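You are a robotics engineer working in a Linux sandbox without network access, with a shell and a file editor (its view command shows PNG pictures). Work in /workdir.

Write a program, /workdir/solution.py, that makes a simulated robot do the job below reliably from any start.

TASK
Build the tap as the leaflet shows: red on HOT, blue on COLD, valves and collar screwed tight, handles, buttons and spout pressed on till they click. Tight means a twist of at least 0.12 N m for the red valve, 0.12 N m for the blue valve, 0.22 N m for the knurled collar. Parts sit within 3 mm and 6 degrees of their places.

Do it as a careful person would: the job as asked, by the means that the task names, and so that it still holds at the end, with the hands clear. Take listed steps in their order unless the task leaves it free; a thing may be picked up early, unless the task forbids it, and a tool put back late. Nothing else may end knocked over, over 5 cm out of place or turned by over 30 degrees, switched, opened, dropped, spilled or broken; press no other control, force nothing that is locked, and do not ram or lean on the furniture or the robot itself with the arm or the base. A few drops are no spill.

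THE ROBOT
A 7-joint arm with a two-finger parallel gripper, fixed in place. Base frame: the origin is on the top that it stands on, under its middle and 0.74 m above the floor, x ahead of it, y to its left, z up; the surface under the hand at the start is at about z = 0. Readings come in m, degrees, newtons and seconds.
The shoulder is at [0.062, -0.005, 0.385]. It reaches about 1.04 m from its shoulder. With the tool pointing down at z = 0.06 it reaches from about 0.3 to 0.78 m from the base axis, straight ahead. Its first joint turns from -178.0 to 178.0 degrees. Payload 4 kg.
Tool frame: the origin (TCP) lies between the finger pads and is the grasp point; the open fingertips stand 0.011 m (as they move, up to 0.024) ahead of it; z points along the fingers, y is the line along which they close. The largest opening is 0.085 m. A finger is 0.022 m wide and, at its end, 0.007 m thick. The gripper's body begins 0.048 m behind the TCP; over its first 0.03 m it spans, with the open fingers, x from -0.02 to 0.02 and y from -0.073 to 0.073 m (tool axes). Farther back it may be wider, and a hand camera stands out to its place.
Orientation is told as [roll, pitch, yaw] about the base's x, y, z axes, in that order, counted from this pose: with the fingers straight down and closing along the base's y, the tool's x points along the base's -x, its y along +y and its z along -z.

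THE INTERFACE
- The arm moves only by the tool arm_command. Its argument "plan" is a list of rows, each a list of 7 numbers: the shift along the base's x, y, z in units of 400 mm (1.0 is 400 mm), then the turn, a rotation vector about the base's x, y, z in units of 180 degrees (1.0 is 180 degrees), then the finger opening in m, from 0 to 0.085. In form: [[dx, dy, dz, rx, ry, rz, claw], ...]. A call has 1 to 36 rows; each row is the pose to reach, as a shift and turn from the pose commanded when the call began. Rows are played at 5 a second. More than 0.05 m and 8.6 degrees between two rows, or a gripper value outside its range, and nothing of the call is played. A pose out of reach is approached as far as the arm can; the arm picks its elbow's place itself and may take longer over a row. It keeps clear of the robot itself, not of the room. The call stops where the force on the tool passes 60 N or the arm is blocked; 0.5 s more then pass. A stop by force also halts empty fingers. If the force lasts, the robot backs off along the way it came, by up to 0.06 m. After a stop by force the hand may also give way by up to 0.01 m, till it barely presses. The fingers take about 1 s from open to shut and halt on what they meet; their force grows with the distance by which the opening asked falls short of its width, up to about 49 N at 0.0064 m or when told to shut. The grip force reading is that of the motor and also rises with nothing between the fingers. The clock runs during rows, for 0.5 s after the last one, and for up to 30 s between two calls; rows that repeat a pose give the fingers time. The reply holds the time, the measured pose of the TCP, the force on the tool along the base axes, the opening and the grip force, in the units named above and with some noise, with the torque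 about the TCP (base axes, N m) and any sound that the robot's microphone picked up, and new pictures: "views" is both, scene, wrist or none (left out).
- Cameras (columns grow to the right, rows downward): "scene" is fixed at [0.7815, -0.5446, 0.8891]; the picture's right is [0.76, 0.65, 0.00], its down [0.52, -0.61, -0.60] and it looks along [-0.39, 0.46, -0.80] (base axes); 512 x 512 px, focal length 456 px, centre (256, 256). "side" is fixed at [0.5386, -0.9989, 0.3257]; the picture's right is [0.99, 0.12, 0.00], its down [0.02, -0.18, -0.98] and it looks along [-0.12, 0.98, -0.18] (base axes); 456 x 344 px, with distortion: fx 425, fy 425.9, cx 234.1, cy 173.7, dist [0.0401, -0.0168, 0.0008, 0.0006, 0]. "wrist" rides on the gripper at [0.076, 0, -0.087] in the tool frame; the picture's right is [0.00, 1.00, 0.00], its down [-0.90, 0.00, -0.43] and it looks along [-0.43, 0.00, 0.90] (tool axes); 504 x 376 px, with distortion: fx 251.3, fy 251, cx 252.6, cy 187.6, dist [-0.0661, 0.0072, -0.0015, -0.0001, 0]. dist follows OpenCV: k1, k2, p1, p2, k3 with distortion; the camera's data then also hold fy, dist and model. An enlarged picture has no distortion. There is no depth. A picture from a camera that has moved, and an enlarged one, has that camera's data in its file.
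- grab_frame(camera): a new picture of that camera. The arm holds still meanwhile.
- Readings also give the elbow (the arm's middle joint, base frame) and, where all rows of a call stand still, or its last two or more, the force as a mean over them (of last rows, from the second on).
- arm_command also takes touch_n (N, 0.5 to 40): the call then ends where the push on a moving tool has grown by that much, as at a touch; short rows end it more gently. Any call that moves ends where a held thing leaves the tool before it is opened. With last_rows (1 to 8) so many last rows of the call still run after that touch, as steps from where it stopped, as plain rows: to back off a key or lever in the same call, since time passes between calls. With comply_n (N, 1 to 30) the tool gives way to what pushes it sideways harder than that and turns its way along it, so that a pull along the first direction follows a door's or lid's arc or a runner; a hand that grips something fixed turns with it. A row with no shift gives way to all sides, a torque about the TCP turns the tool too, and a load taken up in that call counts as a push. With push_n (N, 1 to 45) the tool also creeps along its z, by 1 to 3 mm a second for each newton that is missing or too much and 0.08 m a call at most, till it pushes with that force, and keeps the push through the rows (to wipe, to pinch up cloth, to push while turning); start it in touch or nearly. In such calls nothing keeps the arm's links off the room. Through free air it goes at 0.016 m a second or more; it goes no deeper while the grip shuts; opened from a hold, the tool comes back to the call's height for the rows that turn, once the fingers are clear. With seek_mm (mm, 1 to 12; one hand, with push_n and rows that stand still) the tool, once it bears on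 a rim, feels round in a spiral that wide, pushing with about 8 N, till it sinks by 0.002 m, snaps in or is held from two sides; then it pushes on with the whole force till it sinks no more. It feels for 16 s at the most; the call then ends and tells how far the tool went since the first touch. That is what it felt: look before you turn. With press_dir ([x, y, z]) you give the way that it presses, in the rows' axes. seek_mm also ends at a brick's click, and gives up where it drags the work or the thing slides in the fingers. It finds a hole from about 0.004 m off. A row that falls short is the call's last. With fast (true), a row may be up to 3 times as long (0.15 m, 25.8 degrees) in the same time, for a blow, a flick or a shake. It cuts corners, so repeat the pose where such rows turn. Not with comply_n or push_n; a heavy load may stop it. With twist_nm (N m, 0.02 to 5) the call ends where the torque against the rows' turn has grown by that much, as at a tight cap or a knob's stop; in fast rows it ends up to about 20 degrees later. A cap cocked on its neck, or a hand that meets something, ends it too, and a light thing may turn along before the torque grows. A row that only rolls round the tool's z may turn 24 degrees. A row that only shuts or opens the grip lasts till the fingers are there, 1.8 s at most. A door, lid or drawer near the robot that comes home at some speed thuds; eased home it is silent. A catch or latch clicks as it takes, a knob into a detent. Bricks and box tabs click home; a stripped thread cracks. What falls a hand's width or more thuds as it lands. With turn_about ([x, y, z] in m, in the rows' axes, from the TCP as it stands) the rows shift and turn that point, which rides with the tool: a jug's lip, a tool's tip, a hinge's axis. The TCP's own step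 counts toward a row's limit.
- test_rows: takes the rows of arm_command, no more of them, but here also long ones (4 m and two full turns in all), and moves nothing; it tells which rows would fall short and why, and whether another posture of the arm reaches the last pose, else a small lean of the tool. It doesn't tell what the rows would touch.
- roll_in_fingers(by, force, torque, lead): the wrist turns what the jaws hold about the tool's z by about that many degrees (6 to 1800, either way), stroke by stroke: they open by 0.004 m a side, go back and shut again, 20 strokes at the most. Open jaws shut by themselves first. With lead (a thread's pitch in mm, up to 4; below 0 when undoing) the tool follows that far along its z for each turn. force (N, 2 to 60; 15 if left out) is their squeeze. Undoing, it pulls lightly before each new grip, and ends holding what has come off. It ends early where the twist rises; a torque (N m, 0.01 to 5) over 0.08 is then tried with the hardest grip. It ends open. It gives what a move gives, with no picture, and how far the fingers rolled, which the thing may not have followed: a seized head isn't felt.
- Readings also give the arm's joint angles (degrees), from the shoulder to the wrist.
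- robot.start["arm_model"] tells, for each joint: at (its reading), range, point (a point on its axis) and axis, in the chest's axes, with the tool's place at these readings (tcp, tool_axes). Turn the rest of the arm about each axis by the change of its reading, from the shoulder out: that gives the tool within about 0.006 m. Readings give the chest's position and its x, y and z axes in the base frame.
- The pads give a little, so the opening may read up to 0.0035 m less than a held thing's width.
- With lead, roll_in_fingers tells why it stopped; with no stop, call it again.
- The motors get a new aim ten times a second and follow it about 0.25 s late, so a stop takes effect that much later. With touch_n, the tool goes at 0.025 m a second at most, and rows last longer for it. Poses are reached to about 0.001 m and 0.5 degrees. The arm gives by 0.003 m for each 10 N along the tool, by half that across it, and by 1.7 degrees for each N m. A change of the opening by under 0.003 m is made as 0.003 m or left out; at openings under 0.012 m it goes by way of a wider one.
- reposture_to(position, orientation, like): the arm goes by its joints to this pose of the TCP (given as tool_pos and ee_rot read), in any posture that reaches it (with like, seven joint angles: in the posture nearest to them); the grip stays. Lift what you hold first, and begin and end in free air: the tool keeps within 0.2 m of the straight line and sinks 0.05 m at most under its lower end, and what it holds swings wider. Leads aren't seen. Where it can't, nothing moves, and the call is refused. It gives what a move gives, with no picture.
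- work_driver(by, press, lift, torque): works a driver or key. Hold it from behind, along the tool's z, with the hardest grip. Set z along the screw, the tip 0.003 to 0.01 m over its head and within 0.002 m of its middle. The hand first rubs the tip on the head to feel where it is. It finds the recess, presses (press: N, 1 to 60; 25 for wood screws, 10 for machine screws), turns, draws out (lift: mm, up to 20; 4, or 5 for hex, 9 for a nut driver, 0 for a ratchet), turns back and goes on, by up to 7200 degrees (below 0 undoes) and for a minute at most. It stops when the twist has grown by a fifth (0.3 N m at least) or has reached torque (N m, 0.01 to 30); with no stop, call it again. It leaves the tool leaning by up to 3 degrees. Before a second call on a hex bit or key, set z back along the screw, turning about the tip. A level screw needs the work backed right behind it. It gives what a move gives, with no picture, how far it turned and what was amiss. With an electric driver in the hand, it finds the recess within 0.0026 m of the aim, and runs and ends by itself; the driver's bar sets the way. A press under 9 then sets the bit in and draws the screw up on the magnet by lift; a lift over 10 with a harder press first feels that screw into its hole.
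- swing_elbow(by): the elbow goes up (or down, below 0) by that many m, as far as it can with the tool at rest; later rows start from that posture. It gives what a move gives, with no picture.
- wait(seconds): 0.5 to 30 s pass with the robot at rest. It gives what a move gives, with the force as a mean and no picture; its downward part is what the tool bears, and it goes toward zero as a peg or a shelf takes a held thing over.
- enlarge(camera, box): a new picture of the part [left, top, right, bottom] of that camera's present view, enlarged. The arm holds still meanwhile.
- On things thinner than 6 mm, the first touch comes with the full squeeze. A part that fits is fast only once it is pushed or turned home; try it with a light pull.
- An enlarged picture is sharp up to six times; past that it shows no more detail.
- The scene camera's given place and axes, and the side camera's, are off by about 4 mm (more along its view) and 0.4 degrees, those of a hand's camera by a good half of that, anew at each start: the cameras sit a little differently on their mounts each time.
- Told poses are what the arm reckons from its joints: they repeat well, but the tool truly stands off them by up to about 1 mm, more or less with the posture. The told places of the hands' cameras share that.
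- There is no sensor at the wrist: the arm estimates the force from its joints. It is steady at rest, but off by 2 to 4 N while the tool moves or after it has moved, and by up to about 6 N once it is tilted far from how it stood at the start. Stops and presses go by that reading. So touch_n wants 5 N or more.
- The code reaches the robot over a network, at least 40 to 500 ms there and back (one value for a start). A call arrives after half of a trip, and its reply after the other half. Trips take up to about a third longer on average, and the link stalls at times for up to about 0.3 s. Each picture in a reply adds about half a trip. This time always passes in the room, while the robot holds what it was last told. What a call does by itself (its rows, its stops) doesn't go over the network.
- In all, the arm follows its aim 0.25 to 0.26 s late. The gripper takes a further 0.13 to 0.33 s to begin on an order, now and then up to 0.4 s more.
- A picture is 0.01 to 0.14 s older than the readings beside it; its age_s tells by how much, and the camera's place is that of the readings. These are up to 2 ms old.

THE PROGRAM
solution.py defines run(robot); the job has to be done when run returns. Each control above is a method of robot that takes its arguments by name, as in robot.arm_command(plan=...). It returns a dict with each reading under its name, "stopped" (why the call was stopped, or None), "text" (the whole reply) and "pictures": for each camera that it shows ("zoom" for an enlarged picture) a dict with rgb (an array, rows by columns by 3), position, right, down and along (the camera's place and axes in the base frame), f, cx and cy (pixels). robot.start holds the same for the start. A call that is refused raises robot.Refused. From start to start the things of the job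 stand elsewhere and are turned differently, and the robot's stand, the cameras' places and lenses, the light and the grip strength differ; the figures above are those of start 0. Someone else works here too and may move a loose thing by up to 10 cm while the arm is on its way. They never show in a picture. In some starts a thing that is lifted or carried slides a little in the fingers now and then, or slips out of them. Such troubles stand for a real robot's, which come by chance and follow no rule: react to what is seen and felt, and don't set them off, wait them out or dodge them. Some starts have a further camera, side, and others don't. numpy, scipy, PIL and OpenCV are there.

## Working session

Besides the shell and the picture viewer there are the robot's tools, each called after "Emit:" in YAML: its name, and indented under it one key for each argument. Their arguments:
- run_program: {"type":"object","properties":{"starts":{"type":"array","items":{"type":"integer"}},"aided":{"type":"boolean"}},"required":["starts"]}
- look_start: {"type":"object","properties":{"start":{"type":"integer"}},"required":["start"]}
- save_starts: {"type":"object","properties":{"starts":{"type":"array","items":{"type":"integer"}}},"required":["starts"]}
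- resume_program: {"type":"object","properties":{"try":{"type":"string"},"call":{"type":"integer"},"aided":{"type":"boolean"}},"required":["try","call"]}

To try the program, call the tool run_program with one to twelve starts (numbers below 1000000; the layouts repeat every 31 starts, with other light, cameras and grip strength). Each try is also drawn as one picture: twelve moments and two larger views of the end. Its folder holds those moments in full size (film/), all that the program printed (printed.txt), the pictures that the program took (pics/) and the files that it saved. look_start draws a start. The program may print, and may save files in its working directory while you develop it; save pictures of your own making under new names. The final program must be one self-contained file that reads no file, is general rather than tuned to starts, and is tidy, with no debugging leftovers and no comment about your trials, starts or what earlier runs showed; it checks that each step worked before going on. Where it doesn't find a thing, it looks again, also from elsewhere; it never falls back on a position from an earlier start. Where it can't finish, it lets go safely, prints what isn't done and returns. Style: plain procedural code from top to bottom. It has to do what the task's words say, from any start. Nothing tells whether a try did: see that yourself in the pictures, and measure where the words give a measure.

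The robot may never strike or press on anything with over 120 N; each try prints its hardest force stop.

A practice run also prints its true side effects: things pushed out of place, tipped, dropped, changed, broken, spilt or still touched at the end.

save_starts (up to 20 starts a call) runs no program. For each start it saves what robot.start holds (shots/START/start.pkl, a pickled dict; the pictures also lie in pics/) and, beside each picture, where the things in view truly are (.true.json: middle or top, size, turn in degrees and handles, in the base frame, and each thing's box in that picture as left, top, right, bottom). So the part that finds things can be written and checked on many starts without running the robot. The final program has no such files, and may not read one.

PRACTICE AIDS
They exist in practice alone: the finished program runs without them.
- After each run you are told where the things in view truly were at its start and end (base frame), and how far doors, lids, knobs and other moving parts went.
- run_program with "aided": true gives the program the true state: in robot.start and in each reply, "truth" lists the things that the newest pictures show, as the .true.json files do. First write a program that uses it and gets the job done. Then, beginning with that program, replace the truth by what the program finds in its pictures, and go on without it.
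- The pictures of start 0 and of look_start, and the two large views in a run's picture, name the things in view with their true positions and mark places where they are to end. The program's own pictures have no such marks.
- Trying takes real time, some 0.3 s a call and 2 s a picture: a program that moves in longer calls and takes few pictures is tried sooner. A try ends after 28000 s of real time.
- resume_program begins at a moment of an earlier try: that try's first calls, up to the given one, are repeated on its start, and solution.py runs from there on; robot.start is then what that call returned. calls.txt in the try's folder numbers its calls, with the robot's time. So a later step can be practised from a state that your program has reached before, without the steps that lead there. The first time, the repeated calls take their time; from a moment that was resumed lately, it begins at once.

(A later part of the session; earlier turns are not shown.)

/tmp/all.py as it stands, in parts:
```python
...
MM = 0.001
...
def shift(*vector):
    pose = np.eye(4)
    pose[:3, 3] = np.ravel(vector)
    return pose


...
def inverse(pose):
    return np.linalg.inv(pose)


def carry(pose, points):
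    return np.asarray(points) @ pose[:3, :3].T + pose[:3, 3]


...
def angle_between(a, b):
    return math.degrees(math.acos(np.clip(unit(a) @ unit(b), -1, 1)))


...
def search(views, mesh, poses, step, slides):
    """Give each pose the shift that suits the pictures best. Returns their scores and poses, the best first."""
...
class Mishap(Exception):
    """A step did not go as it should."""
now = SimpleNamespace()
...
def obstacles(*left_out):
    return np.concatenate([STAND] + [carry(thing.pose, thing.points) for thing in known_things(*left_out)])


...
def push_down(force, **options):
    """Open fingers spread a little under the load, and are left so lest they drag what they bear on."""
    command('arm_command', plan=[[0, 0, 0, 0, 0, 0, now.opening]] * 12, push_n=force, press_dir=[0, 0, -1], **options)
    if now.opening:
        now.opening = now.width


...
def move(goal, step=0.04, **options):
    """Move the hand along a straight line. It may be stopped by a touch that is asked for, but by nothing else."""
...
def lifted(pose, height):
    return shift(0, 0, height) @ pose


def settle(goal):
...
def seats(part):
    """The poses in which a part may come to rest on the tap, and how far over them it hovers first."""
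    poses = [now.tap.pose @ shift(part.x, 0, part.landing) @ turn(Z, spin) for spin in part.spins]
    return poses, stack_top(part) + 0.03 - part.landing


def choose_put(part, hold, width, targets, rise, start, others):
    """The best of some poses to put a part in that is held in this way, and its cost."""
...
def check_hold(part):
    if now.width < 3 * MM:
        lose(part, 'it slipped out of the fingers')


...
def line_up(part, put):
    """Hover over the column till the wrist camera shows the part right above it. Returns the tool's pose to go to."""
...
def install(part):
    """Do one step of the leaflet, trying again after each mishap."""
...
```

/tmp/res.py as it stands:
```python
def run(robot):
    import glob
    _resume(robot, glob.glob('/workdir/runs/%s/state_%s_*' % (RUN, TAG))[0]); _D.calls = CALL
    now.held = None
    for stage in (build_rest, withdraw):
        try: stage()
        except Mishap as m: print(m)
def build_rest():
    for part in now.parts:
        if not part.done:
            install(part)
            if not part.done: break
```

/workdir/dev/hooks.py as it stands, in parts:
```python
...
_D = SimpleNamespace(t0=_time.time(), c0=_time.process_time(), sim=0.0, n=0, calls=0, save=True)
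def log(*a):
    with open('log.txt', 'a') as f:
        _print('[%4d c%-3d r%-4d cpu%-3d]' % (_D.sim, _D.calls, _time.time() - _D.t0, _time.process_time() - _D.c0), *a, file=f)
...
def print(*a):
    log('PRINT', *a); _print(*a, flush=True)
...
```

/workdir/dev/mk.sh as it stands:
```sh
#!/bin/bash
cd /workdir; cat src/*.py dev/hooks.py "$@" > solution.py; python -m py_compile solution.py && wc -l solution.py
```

View /tmp/m197.png

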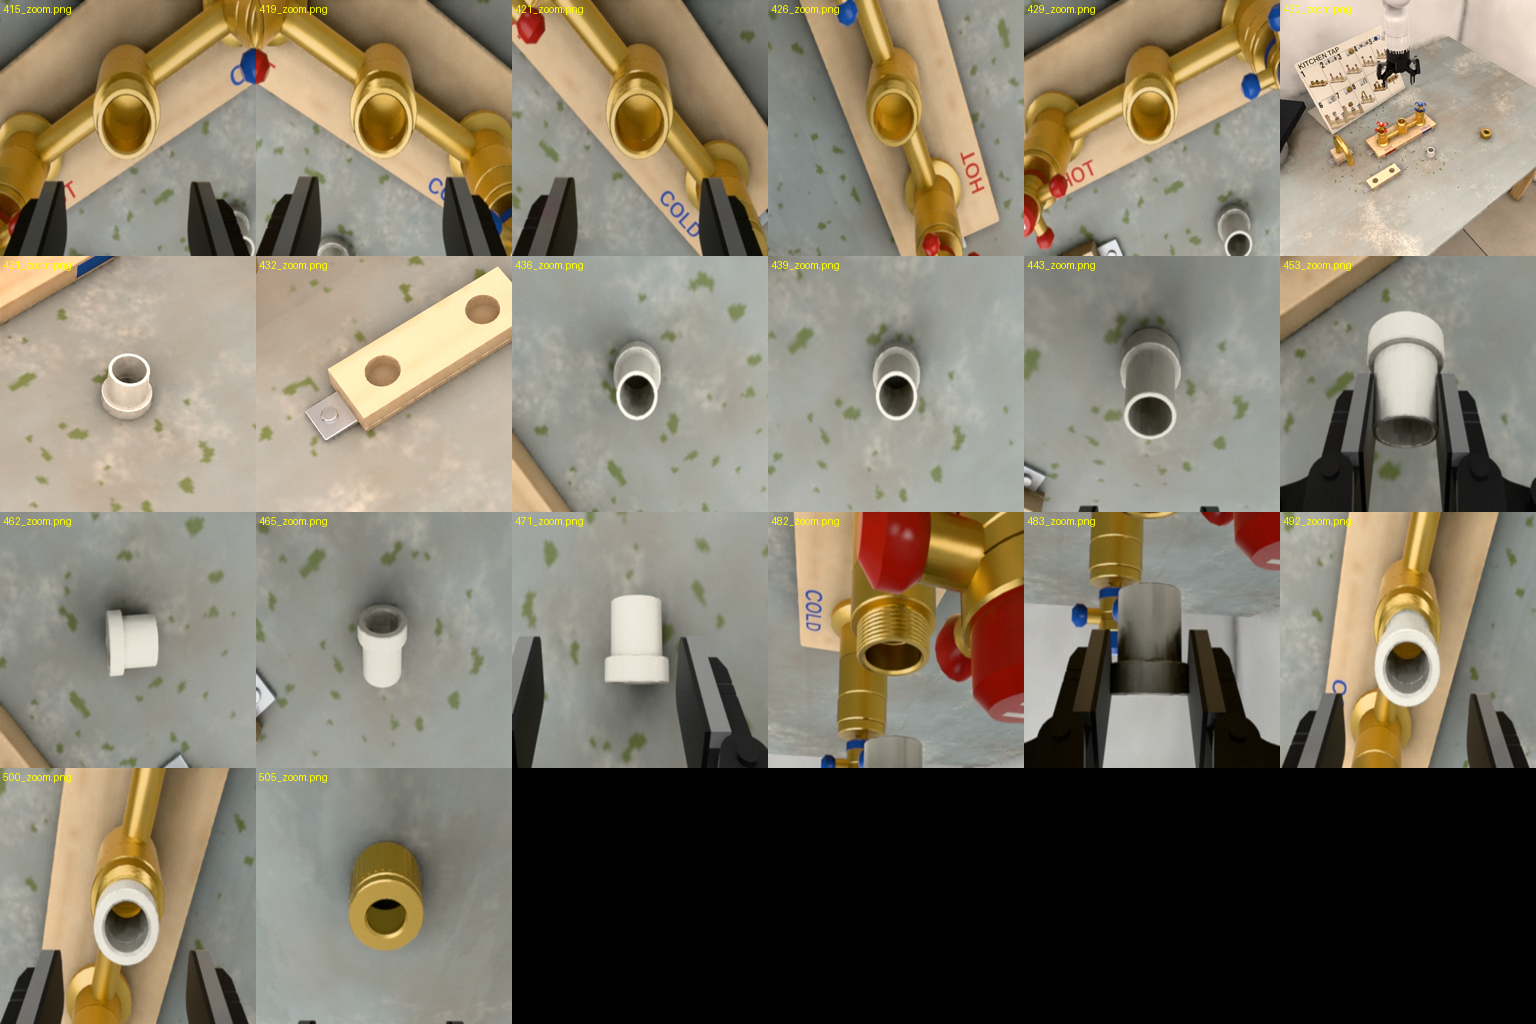

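```bash
cd /workdir && python - <<'E'
from PIL import Image, ImageDraw
import glob
fs=sorted(glob.glob('runs/062_start197/pics/*.png'))
sel=[f for f in fs if 387<=int(f.split('/')[-1][:3])<=415]
W=3; s=480
im=Image.new('RGB',(W*s,((len(sel)+W-1)//W)*s))
for i,f in enumerate(sel):
    p=Image.open(f).convert('RGB').resize((s,s)); d=ImageDraw.Draw(p); d.text((3,3),f.split('/')[-1],fill='yellow')
    im.paste(p,((i%W)*s,(i//W)*s))
im.save('/tmp/m197.png')
E
awk '$2>760 && $2<826' runs/062_start197/calls.txt | awk '{printf "%s:%s:%s  ", $1,$2,$4} END{print ""}'; cat dev/hooks.py; cat dev/res.py; grep -n -A14 "def new_parts" src/c_things.py; grep -n -B1 -A12 "liner" src/c_things.py | head -120
```

```text
352:762.6:arm_command  353:763.6:arm_command  354:765.1:arm_command  355:765.9:arm_command  356:766.0:enlarge  357:768.3:arm_command  358:775.1:reposture_to  359:776.2:arm_command  360:776.3:enlarge  361:777.1:arm_command  362:779.1:arm_command  363:780.5:arm_command  364:781.6:arm_command  365:786.1:reposture_to  366:789.3:reposture_to  367:790.1:arm_command  368:790.1:enlarge  369:790.2:enlarge  370:791.2:arm_command  371:793.4:arm_command  372:794.7:arm_command  373:795.9:arm_command  374:797.1:arm_command  375:798.2:arm_command  376:798.3:enlarge  377:799.3:arm_command  378:803.5:reposture_to  379:804.3:arm_command  380:804.4:enlarge  381:805.5:arm_command  382:805.6:enlarge  383:806.8:arm_command  384:808.3:arm_command  385:817.0:reposture_to  386:817.8:arm_command  387:817.8:enlarge  388:823.3:reposture_to  389:824.0:arm_command  390:824.1:enlarge  


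# ======== development hooks
import time as _time, pickle as _pickle, os as _os
from PIL import Image as _Image
np.set_printoptions(precision=4, suppress=True, linewidth=200)
_D = SimpleNamespace(t0=_time.time(), c0=_time.process_time(), sim=0.0, n=0, calls=0, save=True)
def log(*a):
    with open('log.txt', 'a') as f:
        _print('[%4d c%-3d r%-4d cpu%-3d]' % (_D.sim, _D.calls, _time.time() - _D.t0, _time.process_time() - _D.c0), *a, file=f)
_print = print
def print(*a):
    log('PRINT', *a); _print(*a, flush=True)
def _p(pose):
    if now.tap.pose is not None: pose = inverse(now.tap.pose) @ pose
    return '(%.1f %.1f %.1f | yaw %.1f tilt %.1f)' % (*(pose[:3, 3] / MM), heading(pose[:, 0]), angle_between(pose[:3, 2], Z))
def _overlay(view, mesh, others, tag):
    im = np.ascontiguousarray(view.rgb).copy()
    pts, n = contour(view, mesh, 4, joined(view.arm, *others))
    if len(pts):
        uv = pixels(view, pts); o, w = edge_offsets(view, uv, n, 1.0)
        for (u, v), ww in zip(uv, w):
            cv2.circle(im, (int((u - .5) * 16), int((v - .5) * 16)), 8, (0, 255, 0) if ww > 0.4 else (255, 0, 255), -1, cv2.LINE_AA, 4)
    cv2.putText(im, tag, (4, 14), 0, 0.45, (0, 0, 0), 3); cv2.putText(im, tag, (4, 14), 0, 0.45, (255, 255, 0), 1)
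    _D.n += 1
    _Image.fromarray(im).save('fit_%03d.jpg' % _D.n, quality=88)
def _wrap(name, after=None, before=None):
    f = globals().get(name)
    if f is None: return
    def g(*a, **k):
        if before: before(*a, **k)
        r = f(*a, **k)
        if after: after(r, *a, **k)
        return r
    globals()[name] = g
def _cmd(_, control, aim=None, **k):
    r = _D.reply; _D.sim = r['time']; _D.calls += 1
    extra = {a: b for a, b in k.items() if a not in ('plan', 'position', 'orientation', 'like')}
    notes = [l for l in r['text'].split('\n') if l.split(':')[0] not in ('time', 'tool_pos', 'ee_rot', 'force', 'ft_torque', 'gripper_width', 'finger_force', 'joint angles', 'elbow', 'chest position', 'chest axes', 'mean force') and not l.startswith('joints allow')]
    log('   .', control[:5], len(k.get('plan', [])), _p(now.tool @ turn(X, 180)), 'w%.1f' % (now.width / MM), 'F', now.force, 'J', np.round(now.joints).astype(int), extra or '', '>> ' + ' | '.join(notes) if notes else '')
_wrap('command', _cmd)
_wrap('take_readings', None, lambda r: setattr(_D, 'reply', r))
def _look(r, *a, **k):
    _D.calls += 1; r.number = _D.calls
    if r.camera == 'wrist':
        m = inverse(now.cameras['wrist'].mount @ now.cameras['wrist'].fix) @ inverse(now.tool) @ r.pose
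        log('      look', np.round(m[:3, 3] / MM, 1), np.round(turn_between(np.eye(4), m), 2))
_wrap('look', _look)
def _fit(r, views, mesh, pose, play, start=0, axes=None, others=(), sway=None):
    if _D.save:
        for v in views: _overlay(v, placed(mesh, r[0]), others, 'c%d e%.2f' % (v.number, r[1]))
    d = inverse(pose) @ r[0]
    log('      fit #%d c%d edges %.2f moved' % (_D.n, views[0].number, r[1]), np.round((carry(r[0], middle_of(mesh)) - carry(pose, middle_of(mesh))) / MM, 1), np.round(turn_between(pose, r[0]), 1))
_wrap('fit', _fit)
_wrap('likeness', lambda r, views, thing, *a, **k: log('    like', views[0].camera, thing.name, '%.2f' % r[0], _p(r[1])))
_wrap('ink_share', lambda r, *a: log('    ink %.3f' % r))
_wrap('letter_turn', lambda r, *a: log('    letter', r))
_wrap('correct_camera', lambda r, views, *a: log('  camera', views[0].camera, now.cameras[views[0].camera].fix[:3, 3] / MM, turn_between(np.eye(4), now.cameras[views[0].camera].fix), 'tap', now.tap.pose[:3, 3], heading(now.tap.pose[:, 0]), now.tap.pose[:3, 2]))
_wrap('find_in', lambda r, camera, wanted, *a: log('  find_in', camera, 'missing:', [t.name for t in wanted if t.pose is None]))
def _known(*a):
    for t in now.things:
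        log('  KNOWN', t.name, None if t.pose is None else (centre_of(t), round(heading(t.pose[:, 0]), 1), _p(t.pose)))
_wrap('get_to_know_the_table', _known)
def _dump(tag):
    _pickle.dump({k: v for k, v in vars(now).items() if k != 'robot'}, open('state_%s_c%d.pkl' % (tag, _D.calls), 'wb'))

_wrap('install', lambda r, part: log('=== end', part.name, part.done), lambda part: (_dump('%02d' % [p.name for p in now.parts].index(part.name)), log('=== install', part.name)))
def _grip(r, part):
    if not r: return log('  plan', part.name, 'NO GRIP')
    t = part.pose @ inverse(r.hold)
    log('  plan', part.name, 'tool', _p(t @ turn(X, 180)), 'camup %.2f' % t[2, 0], 'width', r.width, 'open', r.opening, 'J', np.round(r.joints), 'detour' if part.detour else '')
_wrap('plan_pick', _grip)
_wrap('measure_hold', lambda r, *a: log('  hold', np.round(now.hold[:3, 3] / MM, 1), np.round(now.hold[:3, 2], 3)), lambda *a: log('  hold before', np.round(now.hold[:3, 3] / MM, 1), np.round(now.hold[:3, 2], 3)))
_wrap('inspect', lambda r, part: log('  INSPECT', part.name, _p(part.pose)))
_wrap('let_go', None, lambda part, *a: log('  LETGO', part.name, _p(now.tool @ now.hold)))
_wrap('fasten', lambda r, part: log('  FASTEN', part.name, r, _p(part.pose)))
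def _resume(robot, path):
    now.robot = _Proxy(robot)
    fresh = {t.name: t for t in (*new_fixtures(), *new_parts())}
    vars(now).update(_pickle.load(open(path, 'rb'))); now.repeats = 0; now.dice = np.random.default_rng(0)
    for t in now.things:
        for k, v in vars(fresh[t.name]).items():
            if k not in ('pose', 'done', 'last_seen', 'detour'): setattr(t, k, v)
    take_readings(robot.start) if 'tool_pos' in robot.start else None
    now.aim, now.aim_weight = now.tool, 0
class _Proxy:
    def __init__(s, robot): s.r = robot
    def __getattr__(s, n):
        if n == 'reposture_to':
            def h(**k):
                try: return s.r.reposture_to(**k)
                except s.r.Refused as e:
                    log('   REFUSED', np.round(k['like']), e); raise
            return h
        if n != 'enlarge': return getattr(s.r, n)
        def g(**k):
            r = s.r.enlarge(**k); _D.sim = r.get('time', _D.sim)
            part = getattr(_D, 'part', None)
            if part is not None and now.tap.pose is not None:
                for t in r.get('truth', []):
                    if part.kind in t['name'] and (part.paint not in (RED, BLUE) or part.name.split()[0] in t['name']) and not (part.kind == 'valve' and 'shroud' in t['name']) and not (part.kind == 'spout' and 'liner' in t['name']):
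                        line = 'TRUE %s %s yaw %d tilt %s' % (t['name'], np.round(carry(inverse(now.tap.pose), t['centre']) / MM, 1), round(t['yaw'] - heading(now.tap.pose[:, 0])), t['tilt'])
                        if line != getattr(_D, 'true', ''): log('      ' + line)
                        _D.true = line
            return r
        return g
def _begin(r, robot): now.robot = _Proxy(robot)
_wrap('begin', _begin)
_wrap('install', None, lambda part: setattr(_D, 'part', part))
_wrap('run', lambda r, robot: (_dump('end'), print('real', int(_time.time() - _D.t0))))
def _pin0(part, point):
    _dump('pin'); log('  PIN', part.name, np.round(carry(inverse(now.tap.pose), point) / MM))
def _pin1(r, part, point):
    log('  PINNED', part.name, None if part.pose is None else (np.round(carry(inverse(now.tap.pose), centre_of(part)) / MM, 1), _p(part.pose)), getattr(_D, 'true', ''))
_wrap('pin_down', _pin1, _pin0)
_wrap('find_again', None, lambda part: (_dump('lost'), log('  FIND AGAIN', part.name)))
_wrap('best_route', lambda r, *a: log('    route', r and len(r[1]), a[-1]))
_wrap('best_match', lambda r, views, thing, poses, step, reach: log('      match', thing.name, '%.2f' % r[0], _p(r[1])) if thing.last_seen is not None and abs(reach - 4 * thing.step) < 1e-9 and step < thing.step else None)

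def run(robot):
    import glob
    _resume(robot, sorted(glob.glob('/workdir/runs/%s/state_%s*' % (RUN, TAG)))[0]); _D.calls = CALL
    now.held = None
    for stage in (build_rest, withdraw):
        try: stage()
        except Mishap as m: print(m)
def build_rest():
    n = 0
    for part in now.parts:
        if not part.done and n < globals().get('ONLY', 99):
            install(part); n += 1
            print(part.name, part.done)
            if not part.done: break
97:def new_parts():
98-    """The parts in the order of the leaflet."""
99-    return [new_part(*part) for part in (
100-        ('valve', RED, -90), ('valve', BLUE, 90), ('shroud', BRASS, -90), ('shroud', BRASS, 90),
101-        ('handle', RED, -90), ('handle', BLUE, 90), ('button', RED, -90), ('button', BLUE, 90),
102-        ('liner', WHITE, 0), ('collar', BRASS, 0), ('spout', BRASS, 0))]
103-
104-
105-def attitudes(part):
106-    """Poses of a part with its middle at the origin, turned every way in steps of about 20 degrees."""
107-    return [turn(Z, yaw) @ turn(X, tilt) @ turn(Z, spin) @ shift(-middle_of(part.mesh)) for tilt in range(0, 181, 18)
108-            for yaw in np.linspace(0, 360, max(round(18 * math.sin(math.radians(tilt))), 1), endpoint=False)
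109-            for spin in np.linspace(0, part.period, round(part.period / 22), endpoint=False)]
110-
111-
63-        'button': (10, 19, 4.5, (-4.5, 3.5), 16),
64:        'liner': (27, 32, 4.5, (-4, 4), 31.2),
65-        'collar': (17, 42.8, 7.5, (-17, 6), 24.2)}[kind]
66-    deeper = {'button': waist((0, 0, 10), 19, 8, ROUND, cost=0.5, span=span),
67:              'liner': waist((0, 0, 10), 25.8, 8, ROUND, span=(-10, 8))}.get(kind, [])
68-    return waist((0, 0, height), width, depth, ROUND, span=span) + deeper + ends(length, 4.5 if kind == 'button' else 7)
69-
70-
71-def new_part(kind, paint, x):
72-    """landing is the height at which a part comes to rest on the tap, home that at which it is fast."""
73-    make, step, reach, period, tilts, landing, home = {
74-        'valve': (valve_mesh, 3, 33, 60, [(X, 90), (X, 0)], 55, 50),
75-        'shroud': (shroud_mesh, 2.5, 20, 15, [(X, 0), (X, 90), (X, 180)], 70, 70),
76-        'handle': (handle_mesh, 3, 33, 90, [(X, 0), (X, 180), (X, 27), (X, 153)], 94.8, 93),
77-        'button': (button_mesh, 2, 12, 15, [(X, 0), (X, 90), (X, 50), (X, 180)], 112, 110),
78:        'liner': (liner_mesh, 2.5, 20, 15, [(X, 0), (X, 82), (X, 180)], 79, 60),
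79-        'collar': (collar_mesh, 2.5, 25, 15, [(X, 0), (X, 90), (X, 180)], 75.2, 70.5),
80-        'spout': (spout_mesh, 5, 90, 360, [(X, 3), (Y, 90), (Y, -90)], 57, 54)}[kind]
81-    mesh = make(paint, 32)
82-    solid = valve_mesh(paint, 32, 0) if kind == 'valve' else mesh
83-    rests = [[resting(solid, turn(axis, tilt), yaw) for yaw in range(0, 360 if tilt % 180 else period, 15)]
84-             for axis, tilt in tilts]
85-    if kind == 'spout':
86-        rests[0] = [shift(0, 0, 4 * MM) @ rest for rest in rests[0]]
87-    name = {RED: 'red ', BLUE: 'blue '}.get(paint, '') + kind + {-90: ' on HOT', 0: '', 90: ' on COLD'}[x]
88-    part = new_thing(name, mesh, make(paint, 12), paint, step, reach, rests[0])
89-    part.kind, part.solid, part.period, part.tumbles = kind, solid, period, sum(rests[1:], [])
90-    part.x, part.landing, part.home = x * MM, landing * MM, home * MM
--
101-        ('handle', RED, -90), ('handle', BLUE, 90), ('button', RED, -90), ('button', BLUE, 90),
102:        ('liner', WHITE, 0), ('collar', BRASS, 0), ('spout', BRASS, 0))]
103-
104-
105-def attitudes(part):
106-    """Poses of a part with its middle at the origin, turned every way in steps of about 20 degrees."""
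107-    return [turn(Z, yaw) @ turn(X, tilt) @ turn(Z, spin) @ shift(-middle_of(part.mesh)) for tilt in range(0, 181, 18)
108-            for yaw in np.linspace(0, 360, max(round(18 * math.sin(math.radians(tilt))), 1), endpoint=False)
109-            for spin in np.linspace(0, part.period, round(part.period / 22), endpoint=False)]
110-
111-
112-def centre_of(thing, pose=None):
113-    return carry(thing.pose if pose is None else pose, middle_of(thing.mesh))
```

View /tmp/m197.png

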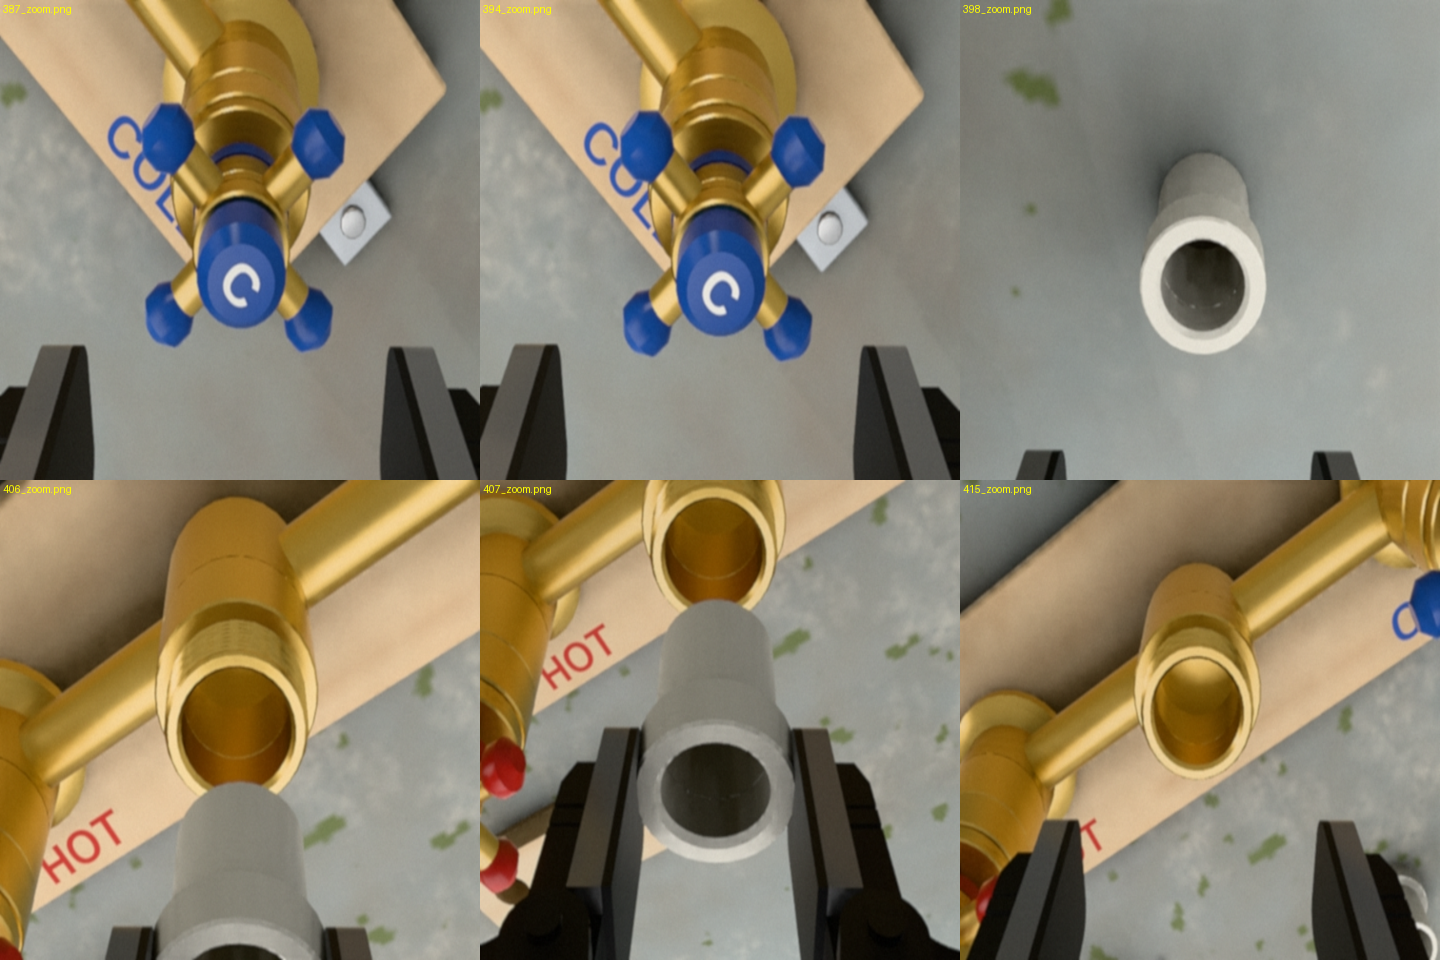

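```bash
cd /workdir && mkdir -p old && cp solution.py old/final_062.py && rm -rf old/src_062 && cp -r src old/src_062 && cat > solution.py <<'E'
import numpy as np
def show(r):
    print(r['text'] if 'text' in r else r)
    for t in r.get('truth', []):
        if 'liner' in t['name'] or 'valve' in t['name']: print(t)
def run(robot):
    show(robot.start)
    r = robot.grab_frame(camera='wrist'); show(r)
    r = robot.enlarge(camera='wrist', box=[170, 130, 335, 295])
    r = robot.wait(seconds=0.5); show(r)
E
grep -n -A22 "def ease_off" src/d_arm.py; grep -n -A16 "def push_down" src/d_arm.py;  grep -n -A22 "^def set_fingers" src/d_arm.py; grep -n -A14 "def liner_mesh" src/*.py; grep -n -A16 "def column_mesh" src/*.py; grep -n -A12 "^def seats" src/*.py; grep -n -A10 "^def way_off" src/*.py
```

```text
176:def ease_off():
177-    """Raise the hand till it hardly presses."""
178-    for _ in range(3):
179-        if now.force[2] > 6:
180-            move(lifted(now.aim, (now.force[2] - 3) * 0.3 * MM))
181-
182-
183-def line_is_clear(start, end, joints, points):
184-    """Whether the hand can go straight without coming much nearer to anything than it is at the start."""
185-    boxes, slide, spin = present_boxes(joints), end[:3, 3] - start[:3, 3], turn_between(start, end)
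186-    needed = clearance(start, boxes, points, 12 * MM) - 2 * MM
187-    for share in np.linspace(0, 1, 2 + int(norm(slide) / 0.01 + norm(spin) / 3))[1:]:
188-        tool = shift(share * slide) @ turn_about(start[:3, 3], spin, share) @ start
189-        if clearance(tool, boxes, points, 12 * MM) < needed or headroom(tool, boxes) <= 0:
190-            return False
191-    return True
192-
193-
194-def swing_top(start, end, points, margin):
195-    """How high the hand gets in a swing between two postures; infinite if it comes that near to anything."""
196-    way, top = np.linspace(start, end, 2 + int(np.abs(end - start) @ LEVERS / (1.25 * margin))), 0
197-    for joints in [*way[::-4], *way]:
198-        tool, boxes = tool_pose(joints), present_boxes(joints)
139:def push_down(force, **options):
140-    """Open fingers spread a little under the load, and are left so lest they drag what they bear on."""
141-    command('arm_command', plan=[[0, 0, 0, 0, 0, 0, now.opening]] * 12, push_n=force, press_dir=[0, 0, -1], **options)
142-    if now.opening:
143-        now.opening = now.width
144-
145-
146-def set_fingers(opening):
147-    if abs(opening - now.opening) > MM:
148-        now.opening = float(min(opening, 0.085))
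149-        stand_still()
150-
151-
152-def move(goal, step=0.04, **options):
153-    """Move the hand along a straight line. It may be stopped by a touch that is asked for, but by nothing else."""
154-    slide, spin = goal[:3, 3] - now.aim[:3, 3], turn_between(now.aim, goal)
155-    count = min(36, 1 + int(max(norm(slide) / step, norm(spin) / 8)))
146:def set_fingers(opening):
147-    if abs(opening - now.opening) > MM:
148-        now.opening = float(min(opening, 0.085))
149-        stand_still()
150-
151-
152-def move(goal, step=0.04, **options):
153-    """Move the hand along a straight line. It may be stopped by a touch that is asked for, but by nothing else."""
154-    slide, spin = goal[:3, 3] - now.aim[:3, 3], turn_between(now.aim, goal)
155-    count = min(36, 1 + int(max(norm(slide) / step, norm(spin) / 8)))
156-    shares = np.arange(1, count + 1)[:, None] / count
157-    plan = np.c_[shares * slide / 0.4, shares * spin / 180, 0 * shares + now.opening]
158-    command('arm_command', goal, plan=plan.tolist(), **options)
159-    if now.stop and not options:
160-        raise Mishap(now.stop)
161-
162-
163-def lifted(pose, height):
164-    return shift(0, 0, height) @ pose
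165-
166-
167-def settle(goal):
168-    for _ in range(3):
src/a_geo.py:164:def liner_mesh(_, facets):
src/a_geo.py-165-    outside = painted(WHITE, (10.8, 0), (12.9, 0), (12.9, 22.6), (16, 22.6), (16, 31.2), (12.1, 31.2))
src/a_geo.py-166-    return turned(outside + painted(PLAIN, (10.8, 30.15), (10.8, 0)), facets)
src/a_geo.py-167-
src/a_geo.py-168-
src/a_geo.py-169-def collar_mesh(_, facets):
src/a_geo.py-170-    outside = painted(BRASS, (11, 21), (17.5, 21), (17.5, 0), (21.4, 0), (21.4, 23.6), (20.8, 24.2), (12.2, 24.2))
src/a_geo.py-171-    return turned(outside + painted(PLAIN, (11, 22.9), (11, 21)), facets)
src/a_geo.py-172-
src/a_geo.py-173-
src/a_geo.py-174-def spout_line(length):
src/a_geo.py-175-    """Pose on the spout's centre line, so many mm from its foot; the nozzle is towards -y."""
src/a_geo.py-176-    bent = np.clip(length - 94, 0, 50 * math.pi)
src/a_geo.py-177-    return (shift(0, -50 * MM, min(length, 94) * MM) @ turn(X, math.degrees(bent / 50))
src/a_geo.py-178-            @ shift(0, 50 * MM, max(length - 94 - bent, 0) * MM))
src/a_geo.py:190:def column_mesh(x, facets):
src/a_geo.py-191-    side = [(26, 20), (26, 24), (18.45, 29), (18.45, 68.8), (18, 70), (11.25, 70), (10.05, 68.7), (10.05, 50)]
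src/a_geo.py-192-    middle = [(20, 20), (20, 69.3), (19.4, 70), (17.1, 70), (17.1, 80.8), (16.3, 82), (14.2, 82), (13, 81), (13, 50)]
src/a_geo.py-193-    return placed(turned(painted(BRASS, (0, 20), *(side if x else middle), (0, 50)), facets), shift(x * MM, 0, 0))
src/a_geo.py-194-
src/a_geo.py-195-
src/a_geo.py-196-def body_mesh(facets):
src/a_geo.py-197-    pipes = [placed(turned(painted(BRASS, (9, 18), (9, 73)), facets), shift(0, 0, 35 * MM) @ turn(Y, side))
src/a_geo.py-198-             for side in (-90, 90)]
src/a_geo.py-199-    return joined(*pipes, *[column_mesh(x, facets) for x in (-90, 0, 90)])
src/a_geo.py-200-
src/a_geo.py-201-
src/a_geo.py-202-def labels_mesh():
src/a_geo.py-203-    labels = [(block(x, (-45, -31), (20, 20.2), colour), block(x, (-50.2, -50), (5, 15), colour))
src/a_geo.py-204-              for x, colour in (((-112, -68), RED), ((68, 112), BLUE))]
src/a_geo.py-205-    return joined(*itertools.chain(*labels))
src/a_geo.py-206-
src/f_plan.py:62:def seats(part):
src/f_plan.py-63-    """The poses in which a part may come to rest on the tap, and how far over them it hovers first."""
src/f_plan.py-64-    poses = [now.tap.pose @ shift(part.x, 0, part.landing) @ turn(Z, spin) for spin in part.spins]
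src/f_plan.py-65-    return poses, stack_top(part) + 0.03 - part.landing
src/f_plan.py-66-
src/f_plan.py-67-
src/f_plan.py-68-def choose_put(part, hold, width, targets, rise, start, others):
src/f_plan.py-69-    """The best of some poses to put a part in that is held in this way, and its cost."""
src/f_plan.py-70-    def judge(option):
src/f_plan.py-71-        target, tool, joints = option
src/f_plan.py-72-        fall = np.clip(1.5 * MM - headroom(tool, arm_boxes(joints, width)), 0, 8 * MM)
src/f_plan.py-73-        target, tool = lifted(target, fall), lifted(tool, fall)
src/f_plan.py-74-        cost, opening = finger_room(tool, joints, width, rise, carry(target, part.points), others, way_off(part, tool))
src/f_plan.py:30:def way_off(part, tool):
src/f_plan.py-31-    """The line on which the open hand comes to a part and leaves it. The spout's arch bars the way straight up."""
src/f_plan.py-32-    return -tool[:3, 2] if part.kind == 'spout' else Z
src/f_plan.py-33-
src/f_plan.py-34-
src/f_plan.py-35-def tightness(gap):
src/f_plan.py-36-    return 5 * (1 - gap / (8 * MM)) ** 2
src/f_plan.py-37-
src/f_plan.py-38-
src/f_plan.py-39-def finger_room(tool, joints, width, rise, own, others, way=Z):
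src/f_plan.py-40-    """Cost of coming along a line to a pose between things and shutting the fingers there, and the best opening."""
```

Emit:
resume_program:
  try: "062_start197"
  call: 371
  aided: true

```text
start 197: the program ran to its end; ended at 795 s after 3 calls; force stops 0; side effects: mixer liner is still touched; picture: runs/063_start197/film.png
truly, at the start (base frame, m): valve shroud middle [0.543, 0.353, 0.01], turned -100.0 degrees; valve shroud middle [0.442, 0.245, 0.01], turned 32.0 degrees; white spout liner middle [0.327, -0.116, 0.016], turned -67.0 degrees; red valve middle [0.262, 0.069, 0.012], turned -176.0 degrees; red cross handle middle [0.693, 0.313, 0.011], turned 153.0 degrees; red index button middle [0.715, 0.174, 0.008], turned -55.0 degrees; blue valve middle [0.659, 0.077, 0.012], turned 35.0 degrees; blue cross handle middle [0.89, 0.431, 0.011], turned 20.0 degrees; blue index button middle [0.56, 0.083, 0.008], turned -107.0 degrees; knurled collar middle [0.859, 0.229, 0.012], turned 13.0 degrees; swan neck spout middle [0.349, 0.005, 0.081], turned 45.0 degrees; leaflet middle [0.291, 0.368, 0.133], turned 54.0 degrees
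truly, at the end (base frame, m): valve shroud middle [0.587, 0.248, 0.08], turned -151.0 degrees; valve shroud middle [0.46, 0.121, 0.08], turned 30.0 degrees; white spout liner middle [0.523, 0.186, 0.098], turned 3.0 degrees; red valve middle [0.46, 0.12, 0.078], turned -134.0 degrees; red cross handle middle [0.46, 0.12, 0.104], turned 135.0 degrees; red index button middle [0.46, 0.12, 0.118], turned -134.0 degrees; blue valve middle [0.587, 0.248, 0.078], turned 15.0 degrees; blue cross handle middle [0.587, 0.248, 0.104], turned 135.0 degrees; blue index button middle [0.587, 0.248, 0.118], turned 47.0 degrees; knurled collar middle [0.859, 0.229, 0.012], turned 13.0 degrees; swan neck spout middle [0.349, 0.005, 0.081], turned 45.0 degrees; leaflet middle [0.291, 0.368, 0.133], turned 54.0 degrees
hroud', 'centre': [0.587, 0.248, 0.08], 'size': [0.037, 0.037, 0.02], 'yaw': -151.0, 'tilt': 0, 'foot_top_z': [0.07, 0.09]}
{'name': 'valve shroud', 'centre': [0.46, 0.121, 0.08], 'size': [0.037, 0.037, 0.02], 'yaw': 30.0, 'tilt': 0, 'foot_top_z': [0.07, 0.09]}
{'name': 'white spout liner', 'centre': [0.523, 0.186, 0.098], 'size': [0.032, 0.032, 0.031], 'yaw': 3.0, 'tilt': 1, 'foot_top_z': [0.082, 0.113]}
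{'name': 'red valve', 'centre': [0.46, 0.12, 0.078], 'size': [0.028, 0.024, 0.056], 'yaw': -134.0, 'tilt': 0, 'foot_top_z': [0.05, 0.106]}
{'name': 'blue valve', 'centre': [0.587, 0.248, 0.078], 'size': [0.028, 0.024, 0.056], 'yaw': 15.0, 'tilt': 0, 'foot_top_z': [0.05, 0.106]}
taken
{'name': 'valve shroud', 'centre': [0.587, 0.248, 0.08], 'size': [0.037, 0.037, 0.02], 'yaw': -151.0, 'tilt': 0, 'foot_top_z': [0.07, 0.09]}
{'name': 'valve shroud', 'centre': [0.46, 0.121, 0.08], 'size': [0.037, 0.037, 0.02], 'yaw': 30.0, 'tilt': 0, 'foot_top_z': [0.07, 0.09]}
{'name': 'white spout liner', 'centre': [0.523, 0.186, 0.098], 'size': [0.032, 0.032, 0.031], 'yaw': 3.0, 'tilt': 1, 'foot_top_z': [0.082, 0.113]}
{'name': 'red valve', 'centre': [0.46, 0.12, 0.078], 'size': [0.028, 0.024, 0.056], 'yaw': -134.0, 'tilt': 0, 'foot_top_z': [0.05, 0.106]}
{'name': 'blue valve', 'centre': [0.587, 0.248, 0.078], 'size': [0.028, 0.024, 0.056], 'yaw': 15.0, 'tilt': 0, 'foot_top_z': [0.05, 0.106]}
time: 794.6
tool_pos: [0.5213, 0.1887, 0.1285]
ee_rot: [-0.8, -15.7, -75.2]
force: [0.9, -2.8, 2.0]
mean force: [0.96, -2.85, 2.08]
ft_torque: [0.57, 0.26, -0.02]
gripper_width: 0.0313
finger_force: 44.1
joint angles: [31.0, 48.4, -0.4, 90.8, 20.5, 48.1, 58.7]
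elbow: [0.332, 0.1569, 0.6639]
chest position: [-0.0, -0.0001, 0.3849]
chest axes: [[1.0, 0.0, 0.0], [0.0, 1.0, 0.0], [0.0, 0.0, 1.0]]
{'name': 'valve shroud', 'centre': [0.587, 0.248, 0.08], 'size': [0.037, 0.037, 0.02], 'yaw': -151.0, 'tilt': 0, 'foot_top_z': [0.07, 0.09]}
{'name': 'valve shroud', 'centre': [0.46, 0.121, 0.08], 'size': [0.037, 0.037, 0.02], 'yaw': 30.0, 'tilt': 0, 'foot_top_z': [0.07, 0.09]}
{'name': 'white spout liner', 'centre': [0.523, 0.186, 0.098], 'size': [0.032, 0.032, 0.031], 'yaw': 3.0, 'tilt': 1, 'foot_top_z': [0.082, 0.113]}
{'name': 'red valve', 'centre': [0.46, 0.12, 0.078], 'size': [0.028, 0.024, 0.056], 'yaw': -134.0, 'tilt': 0, 'foot_top_z': [0.05, 0.106]}
{'name': 'blue valve', 'centre': [0.587, 0.248, 0.078], 'size': [0.028, 0.024, 0.056], 'yaw': 15.0, 'tilt': 0, 'foot_top_z': [0.05, 0.106]}
```

```bash
cd /workdir && python - <<'E'
import glob,re
rows=[]
for f in sorted(glob.glob('runs/0[4-6]*/log.txt')):
    L=open(f).read().split('\n')
    for i,l in enumerate(L):
        if 'LETGO liner' in l:
            m=re.search(r'\((\S+) (\S+) (\S+) \|',l); x,y,z=map(float,m.groups())
            if z<60: continue
            prev=[p for p in L[max(0,i-6):i] if '   . ' in p]
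            seek=any('seek' in p for p in prev)
            # find hold and touch move
            t=[p for p in L[max(0,i-8):i] if 'touch_n' in p][-1]
            s=[p for p in L[max(0,i-12):i] if '   . ' in p]
            k=s.index(t)
            zt=float(re.search(r'\((\S+) (\S+) (\S+) \|',t).group(3)); z0=float(re.search(r'\((\S+) (\S+) (\S+) \|',s[k-1]).group(3))
            F=re.search(r'F \[([^\]]*)\]',t).group(1).split()
            ins=[p for p in L[i:i+60] if 'INSPECT liner' in p]
            zi=re.search(r'\((.*)\)',ins[0]).group(1) if ins else None
            rows.append((round(zt-z0+7,1),f.split('/')[1],F[2],'stop' if '>>' in t else '', 'SEEK' if seek else '',zi))
rows.sort()
import collections
print(len(rows), sorted(collections.Counter(round(r[0]*2)/2 for r in rows).items()))
for r in rows[::12]+rows[-14:]: print(r)
E
```

```text
96 [(-2.0, 1), (-1.5, 7), (-1.0, 11), (-0.5, 29), (0.0, 19), (0.5, 15), (1.0, 5), (1.5, 4), (2.0, 4), (4.0, 1)]
(-2.2, '053_start138', '2.6', '', '', '0.0 0.0 79.0 | yaw -45.0 tilt 0.0')
(-1.1, '058_start160', '2.7', '', '', '-0.5 0.7 77.8 | yaw 150.0 tilt 0.2')
(-0.7, '061_start185', '7.1', '', '', '-0.1 -0.6 77.9 | yaw 30.8 tilt 0.2')
(-0.5, '056_start117', '6.2', '', '', '-0.4 -0.0 77.8 | yaw 105.6 tilt 0.3')
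(-0.2, '056_start109', '6.', '', '', '0.0 -0.2 78.9 | yaw -14.3 tilt 0.4')
(0.0, '058_start159', '7.3', '', '', '-0.0 0.2 78.2 | yaw -30.7 tilt 0.6')
(0.4, '045_start95', '8.1', '', '', '-0.0 0.4 78.7 | yaw -45.8 tilt 0.5')
(0.9, '045_start75', '1.1', 'stop', '', '-0.1 -0.2 79.1 | yaw 167.0 tilt 2.9')
(0.8, '047_start25', '9.2', '', '', '0.2 -0.2 79.1 | yaw -16.0 tilt 0.2')
(0.8, '061_start189', '5.1', '', '', '0.3 -0.4 78.8 | yaw -60.3 tilt 0.2')
(0.9, '045_start75', '1.1', 'stop', '', '-0.1 -0.2 79.1 | yaw 167.0 tilt 2.9')
(1.1, '051_start28', '1.1', 'stop', '', '0.3 -0.3 79.1 | yaw -31.7 tilt 2.9')
(1.1, '053_start144', '7.1', '', '', '0.5 -0.1 79.1 | yaw -14.6 tilt 0.1')
(1.3, '050_start105', '7.8', '', '', '0.2 -0.1 80.0 | yaw 16.6 tilt 1.2')
(1.3, '053_start145', '0.2', 'stop', '', '-0.2 0.1 78.8 | yaw -89.6 tilt 1.8')
(1.5, '048_start23', '1.9', 'stop', '', '0.4 -0.2 79.0 | yaw -0.3 tilt 0.5')
(1.7, '053_start141', '0.6', 'stop', '', '-0.1 -0.2 78.0 | yaw 14.2 tilt 5.0')
(1.9, '056_start149', '1.6', 'stop', '', '-0.0 -0.1 79.3 | yaw -106.2 tilt 1.0')
(2.1, '050_start28', '0.4', 'stop', '', '-0.2 -0.0 78.7 | yaw -30.8 tilt 2.3')
(2.1, '053_start138', '1.7', 'stop', '', '0.0 0.0 79.0 | yaw 105.0 tilt 0.0')
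(2.2, '044_start71', '0.6', 'stop', '', '-0.1 -0.5 78.7 | yaw -149.0 tilt 2.3')
(3.8, '044_start70', '0.9', '', 'SEEK', '0.3 -0.3 72.7 | yaw 116.6 tilt 0.8')
```

```bash
cd /workdir && cat > dev/r_liner.py <<'E'

def _true_liner():
    r = now.robot.r.grab_frame(camera='wrist')
    for t in r.get('truth', []):
        if 'liner' in t['name']:
            return '%s foot %.0f tilt %s' % (np.round(carry(inverse(now.tap.pose), t['centre'])[:2] / MM, 1), t['foot_top_z'][0] / MM, t['tilt'])
_real_put = put_on_tap
def put_on_tap(part, put):
    offs = _D.offs
    while offs:
        off = offs.pop(0)
        tool = shift(np.array([*off, 0]) * MM) @ line_up(part, put)
        settle(lifted(tool, put.rise - 0.026))
        move(lifted(tool, -3 * MM), step=2 * MM, touch_n=10)
        h0, s0, t0 = (now.tool[2, 3] - tool[2, 3]) / MM, bool(now.stop), _true_liner()
        push_down(12, seek_mm=4)
        txt = now.stop, [l for l in _D.reply['text'].split('\n') if 'seek' in l or 'felt' in l or 'touch' in l]
        log('TRIAL off', off, 'tilt %.0f' % angle_between(tool[:3, 2], -Z), 'w%.0f' % (now.width / MM), 'h0 %.1f' % h0, s0, t0, '-> h1 %.1f' % ((now.tool[2, 3] - tool[2, 3]) / MM), _true_liner(), txt)
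        move(lifted(now.aim, put.rise - (now.aim[2, 3] - tool[2, 3])), step=0.01)
        check_hold(part)
        put = choose_put(part, now.hold, now.held_width, *seats(part), now.joints, obstacles())[1]
        if not put: raise Mishap('no put')
    _real_put(part, put)
def build():
    _D.save = False
    _D.offs = [(0, 0), (0.9, 0), (0, 2), (-2, 0), (0, -2.5), (1.2, 1.2)]
    install(now.parts[8])
E
dev/mk.sh dev/r_liner.py; for r in runs/061_* runs/058_*; do echo $r $(grep -B8 "LETGO liner" $r/log.txt | grep touch_n | tail -1 | grep -o "tilt [0-9.]*) w[0-9.]*"); done
```

```text
2063 solution.py
runs/061_start175 tilt 15.3) w30.8
runs/061_start180 tilt 15.3) w31.8
runs/061_start181 tilt 0.1) w32.0
runs/061_start182 tilt 0.4) w31.9
runs/061_start183 tilt 0.3) w31.5
runs/061_start184 tilt 0.4) w32.0
runs/061_start185 tilt 0.5) w31.6
runs/061_start186 tilt 14.8) w30.7
runs/061_start187 tilt 0.8) w32.0
runs/061_start188 tilt 15.5) w31.9
runs/061_start189 tilt 0.7) w32.0
runs/061_start190 tilt 0.5) w31.5
runs/058_start155 tilt 16.1) w30.9
runs/058_start156 tilt 1.3) w31.2
runs/058_start157 tilt 16.2) w31.4
runs/058_start158 tilt 0.7) w31.2
runs/058_start159 tilt 0.2) w31.9
runs/058_start160 tilt 0.3) w30.9
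runs/058_start161 tilt 0.3) w31.3
runs/058_start162 tilt 0.4) w31.3
runs/058_start163 tilt 60.0) w31.9
runs/058_start164 tilt 0.2) w31.6
runs/058_start165 tilt 0.6) w31.2
runs/058_start166 tilt 15.2) w31.2
```

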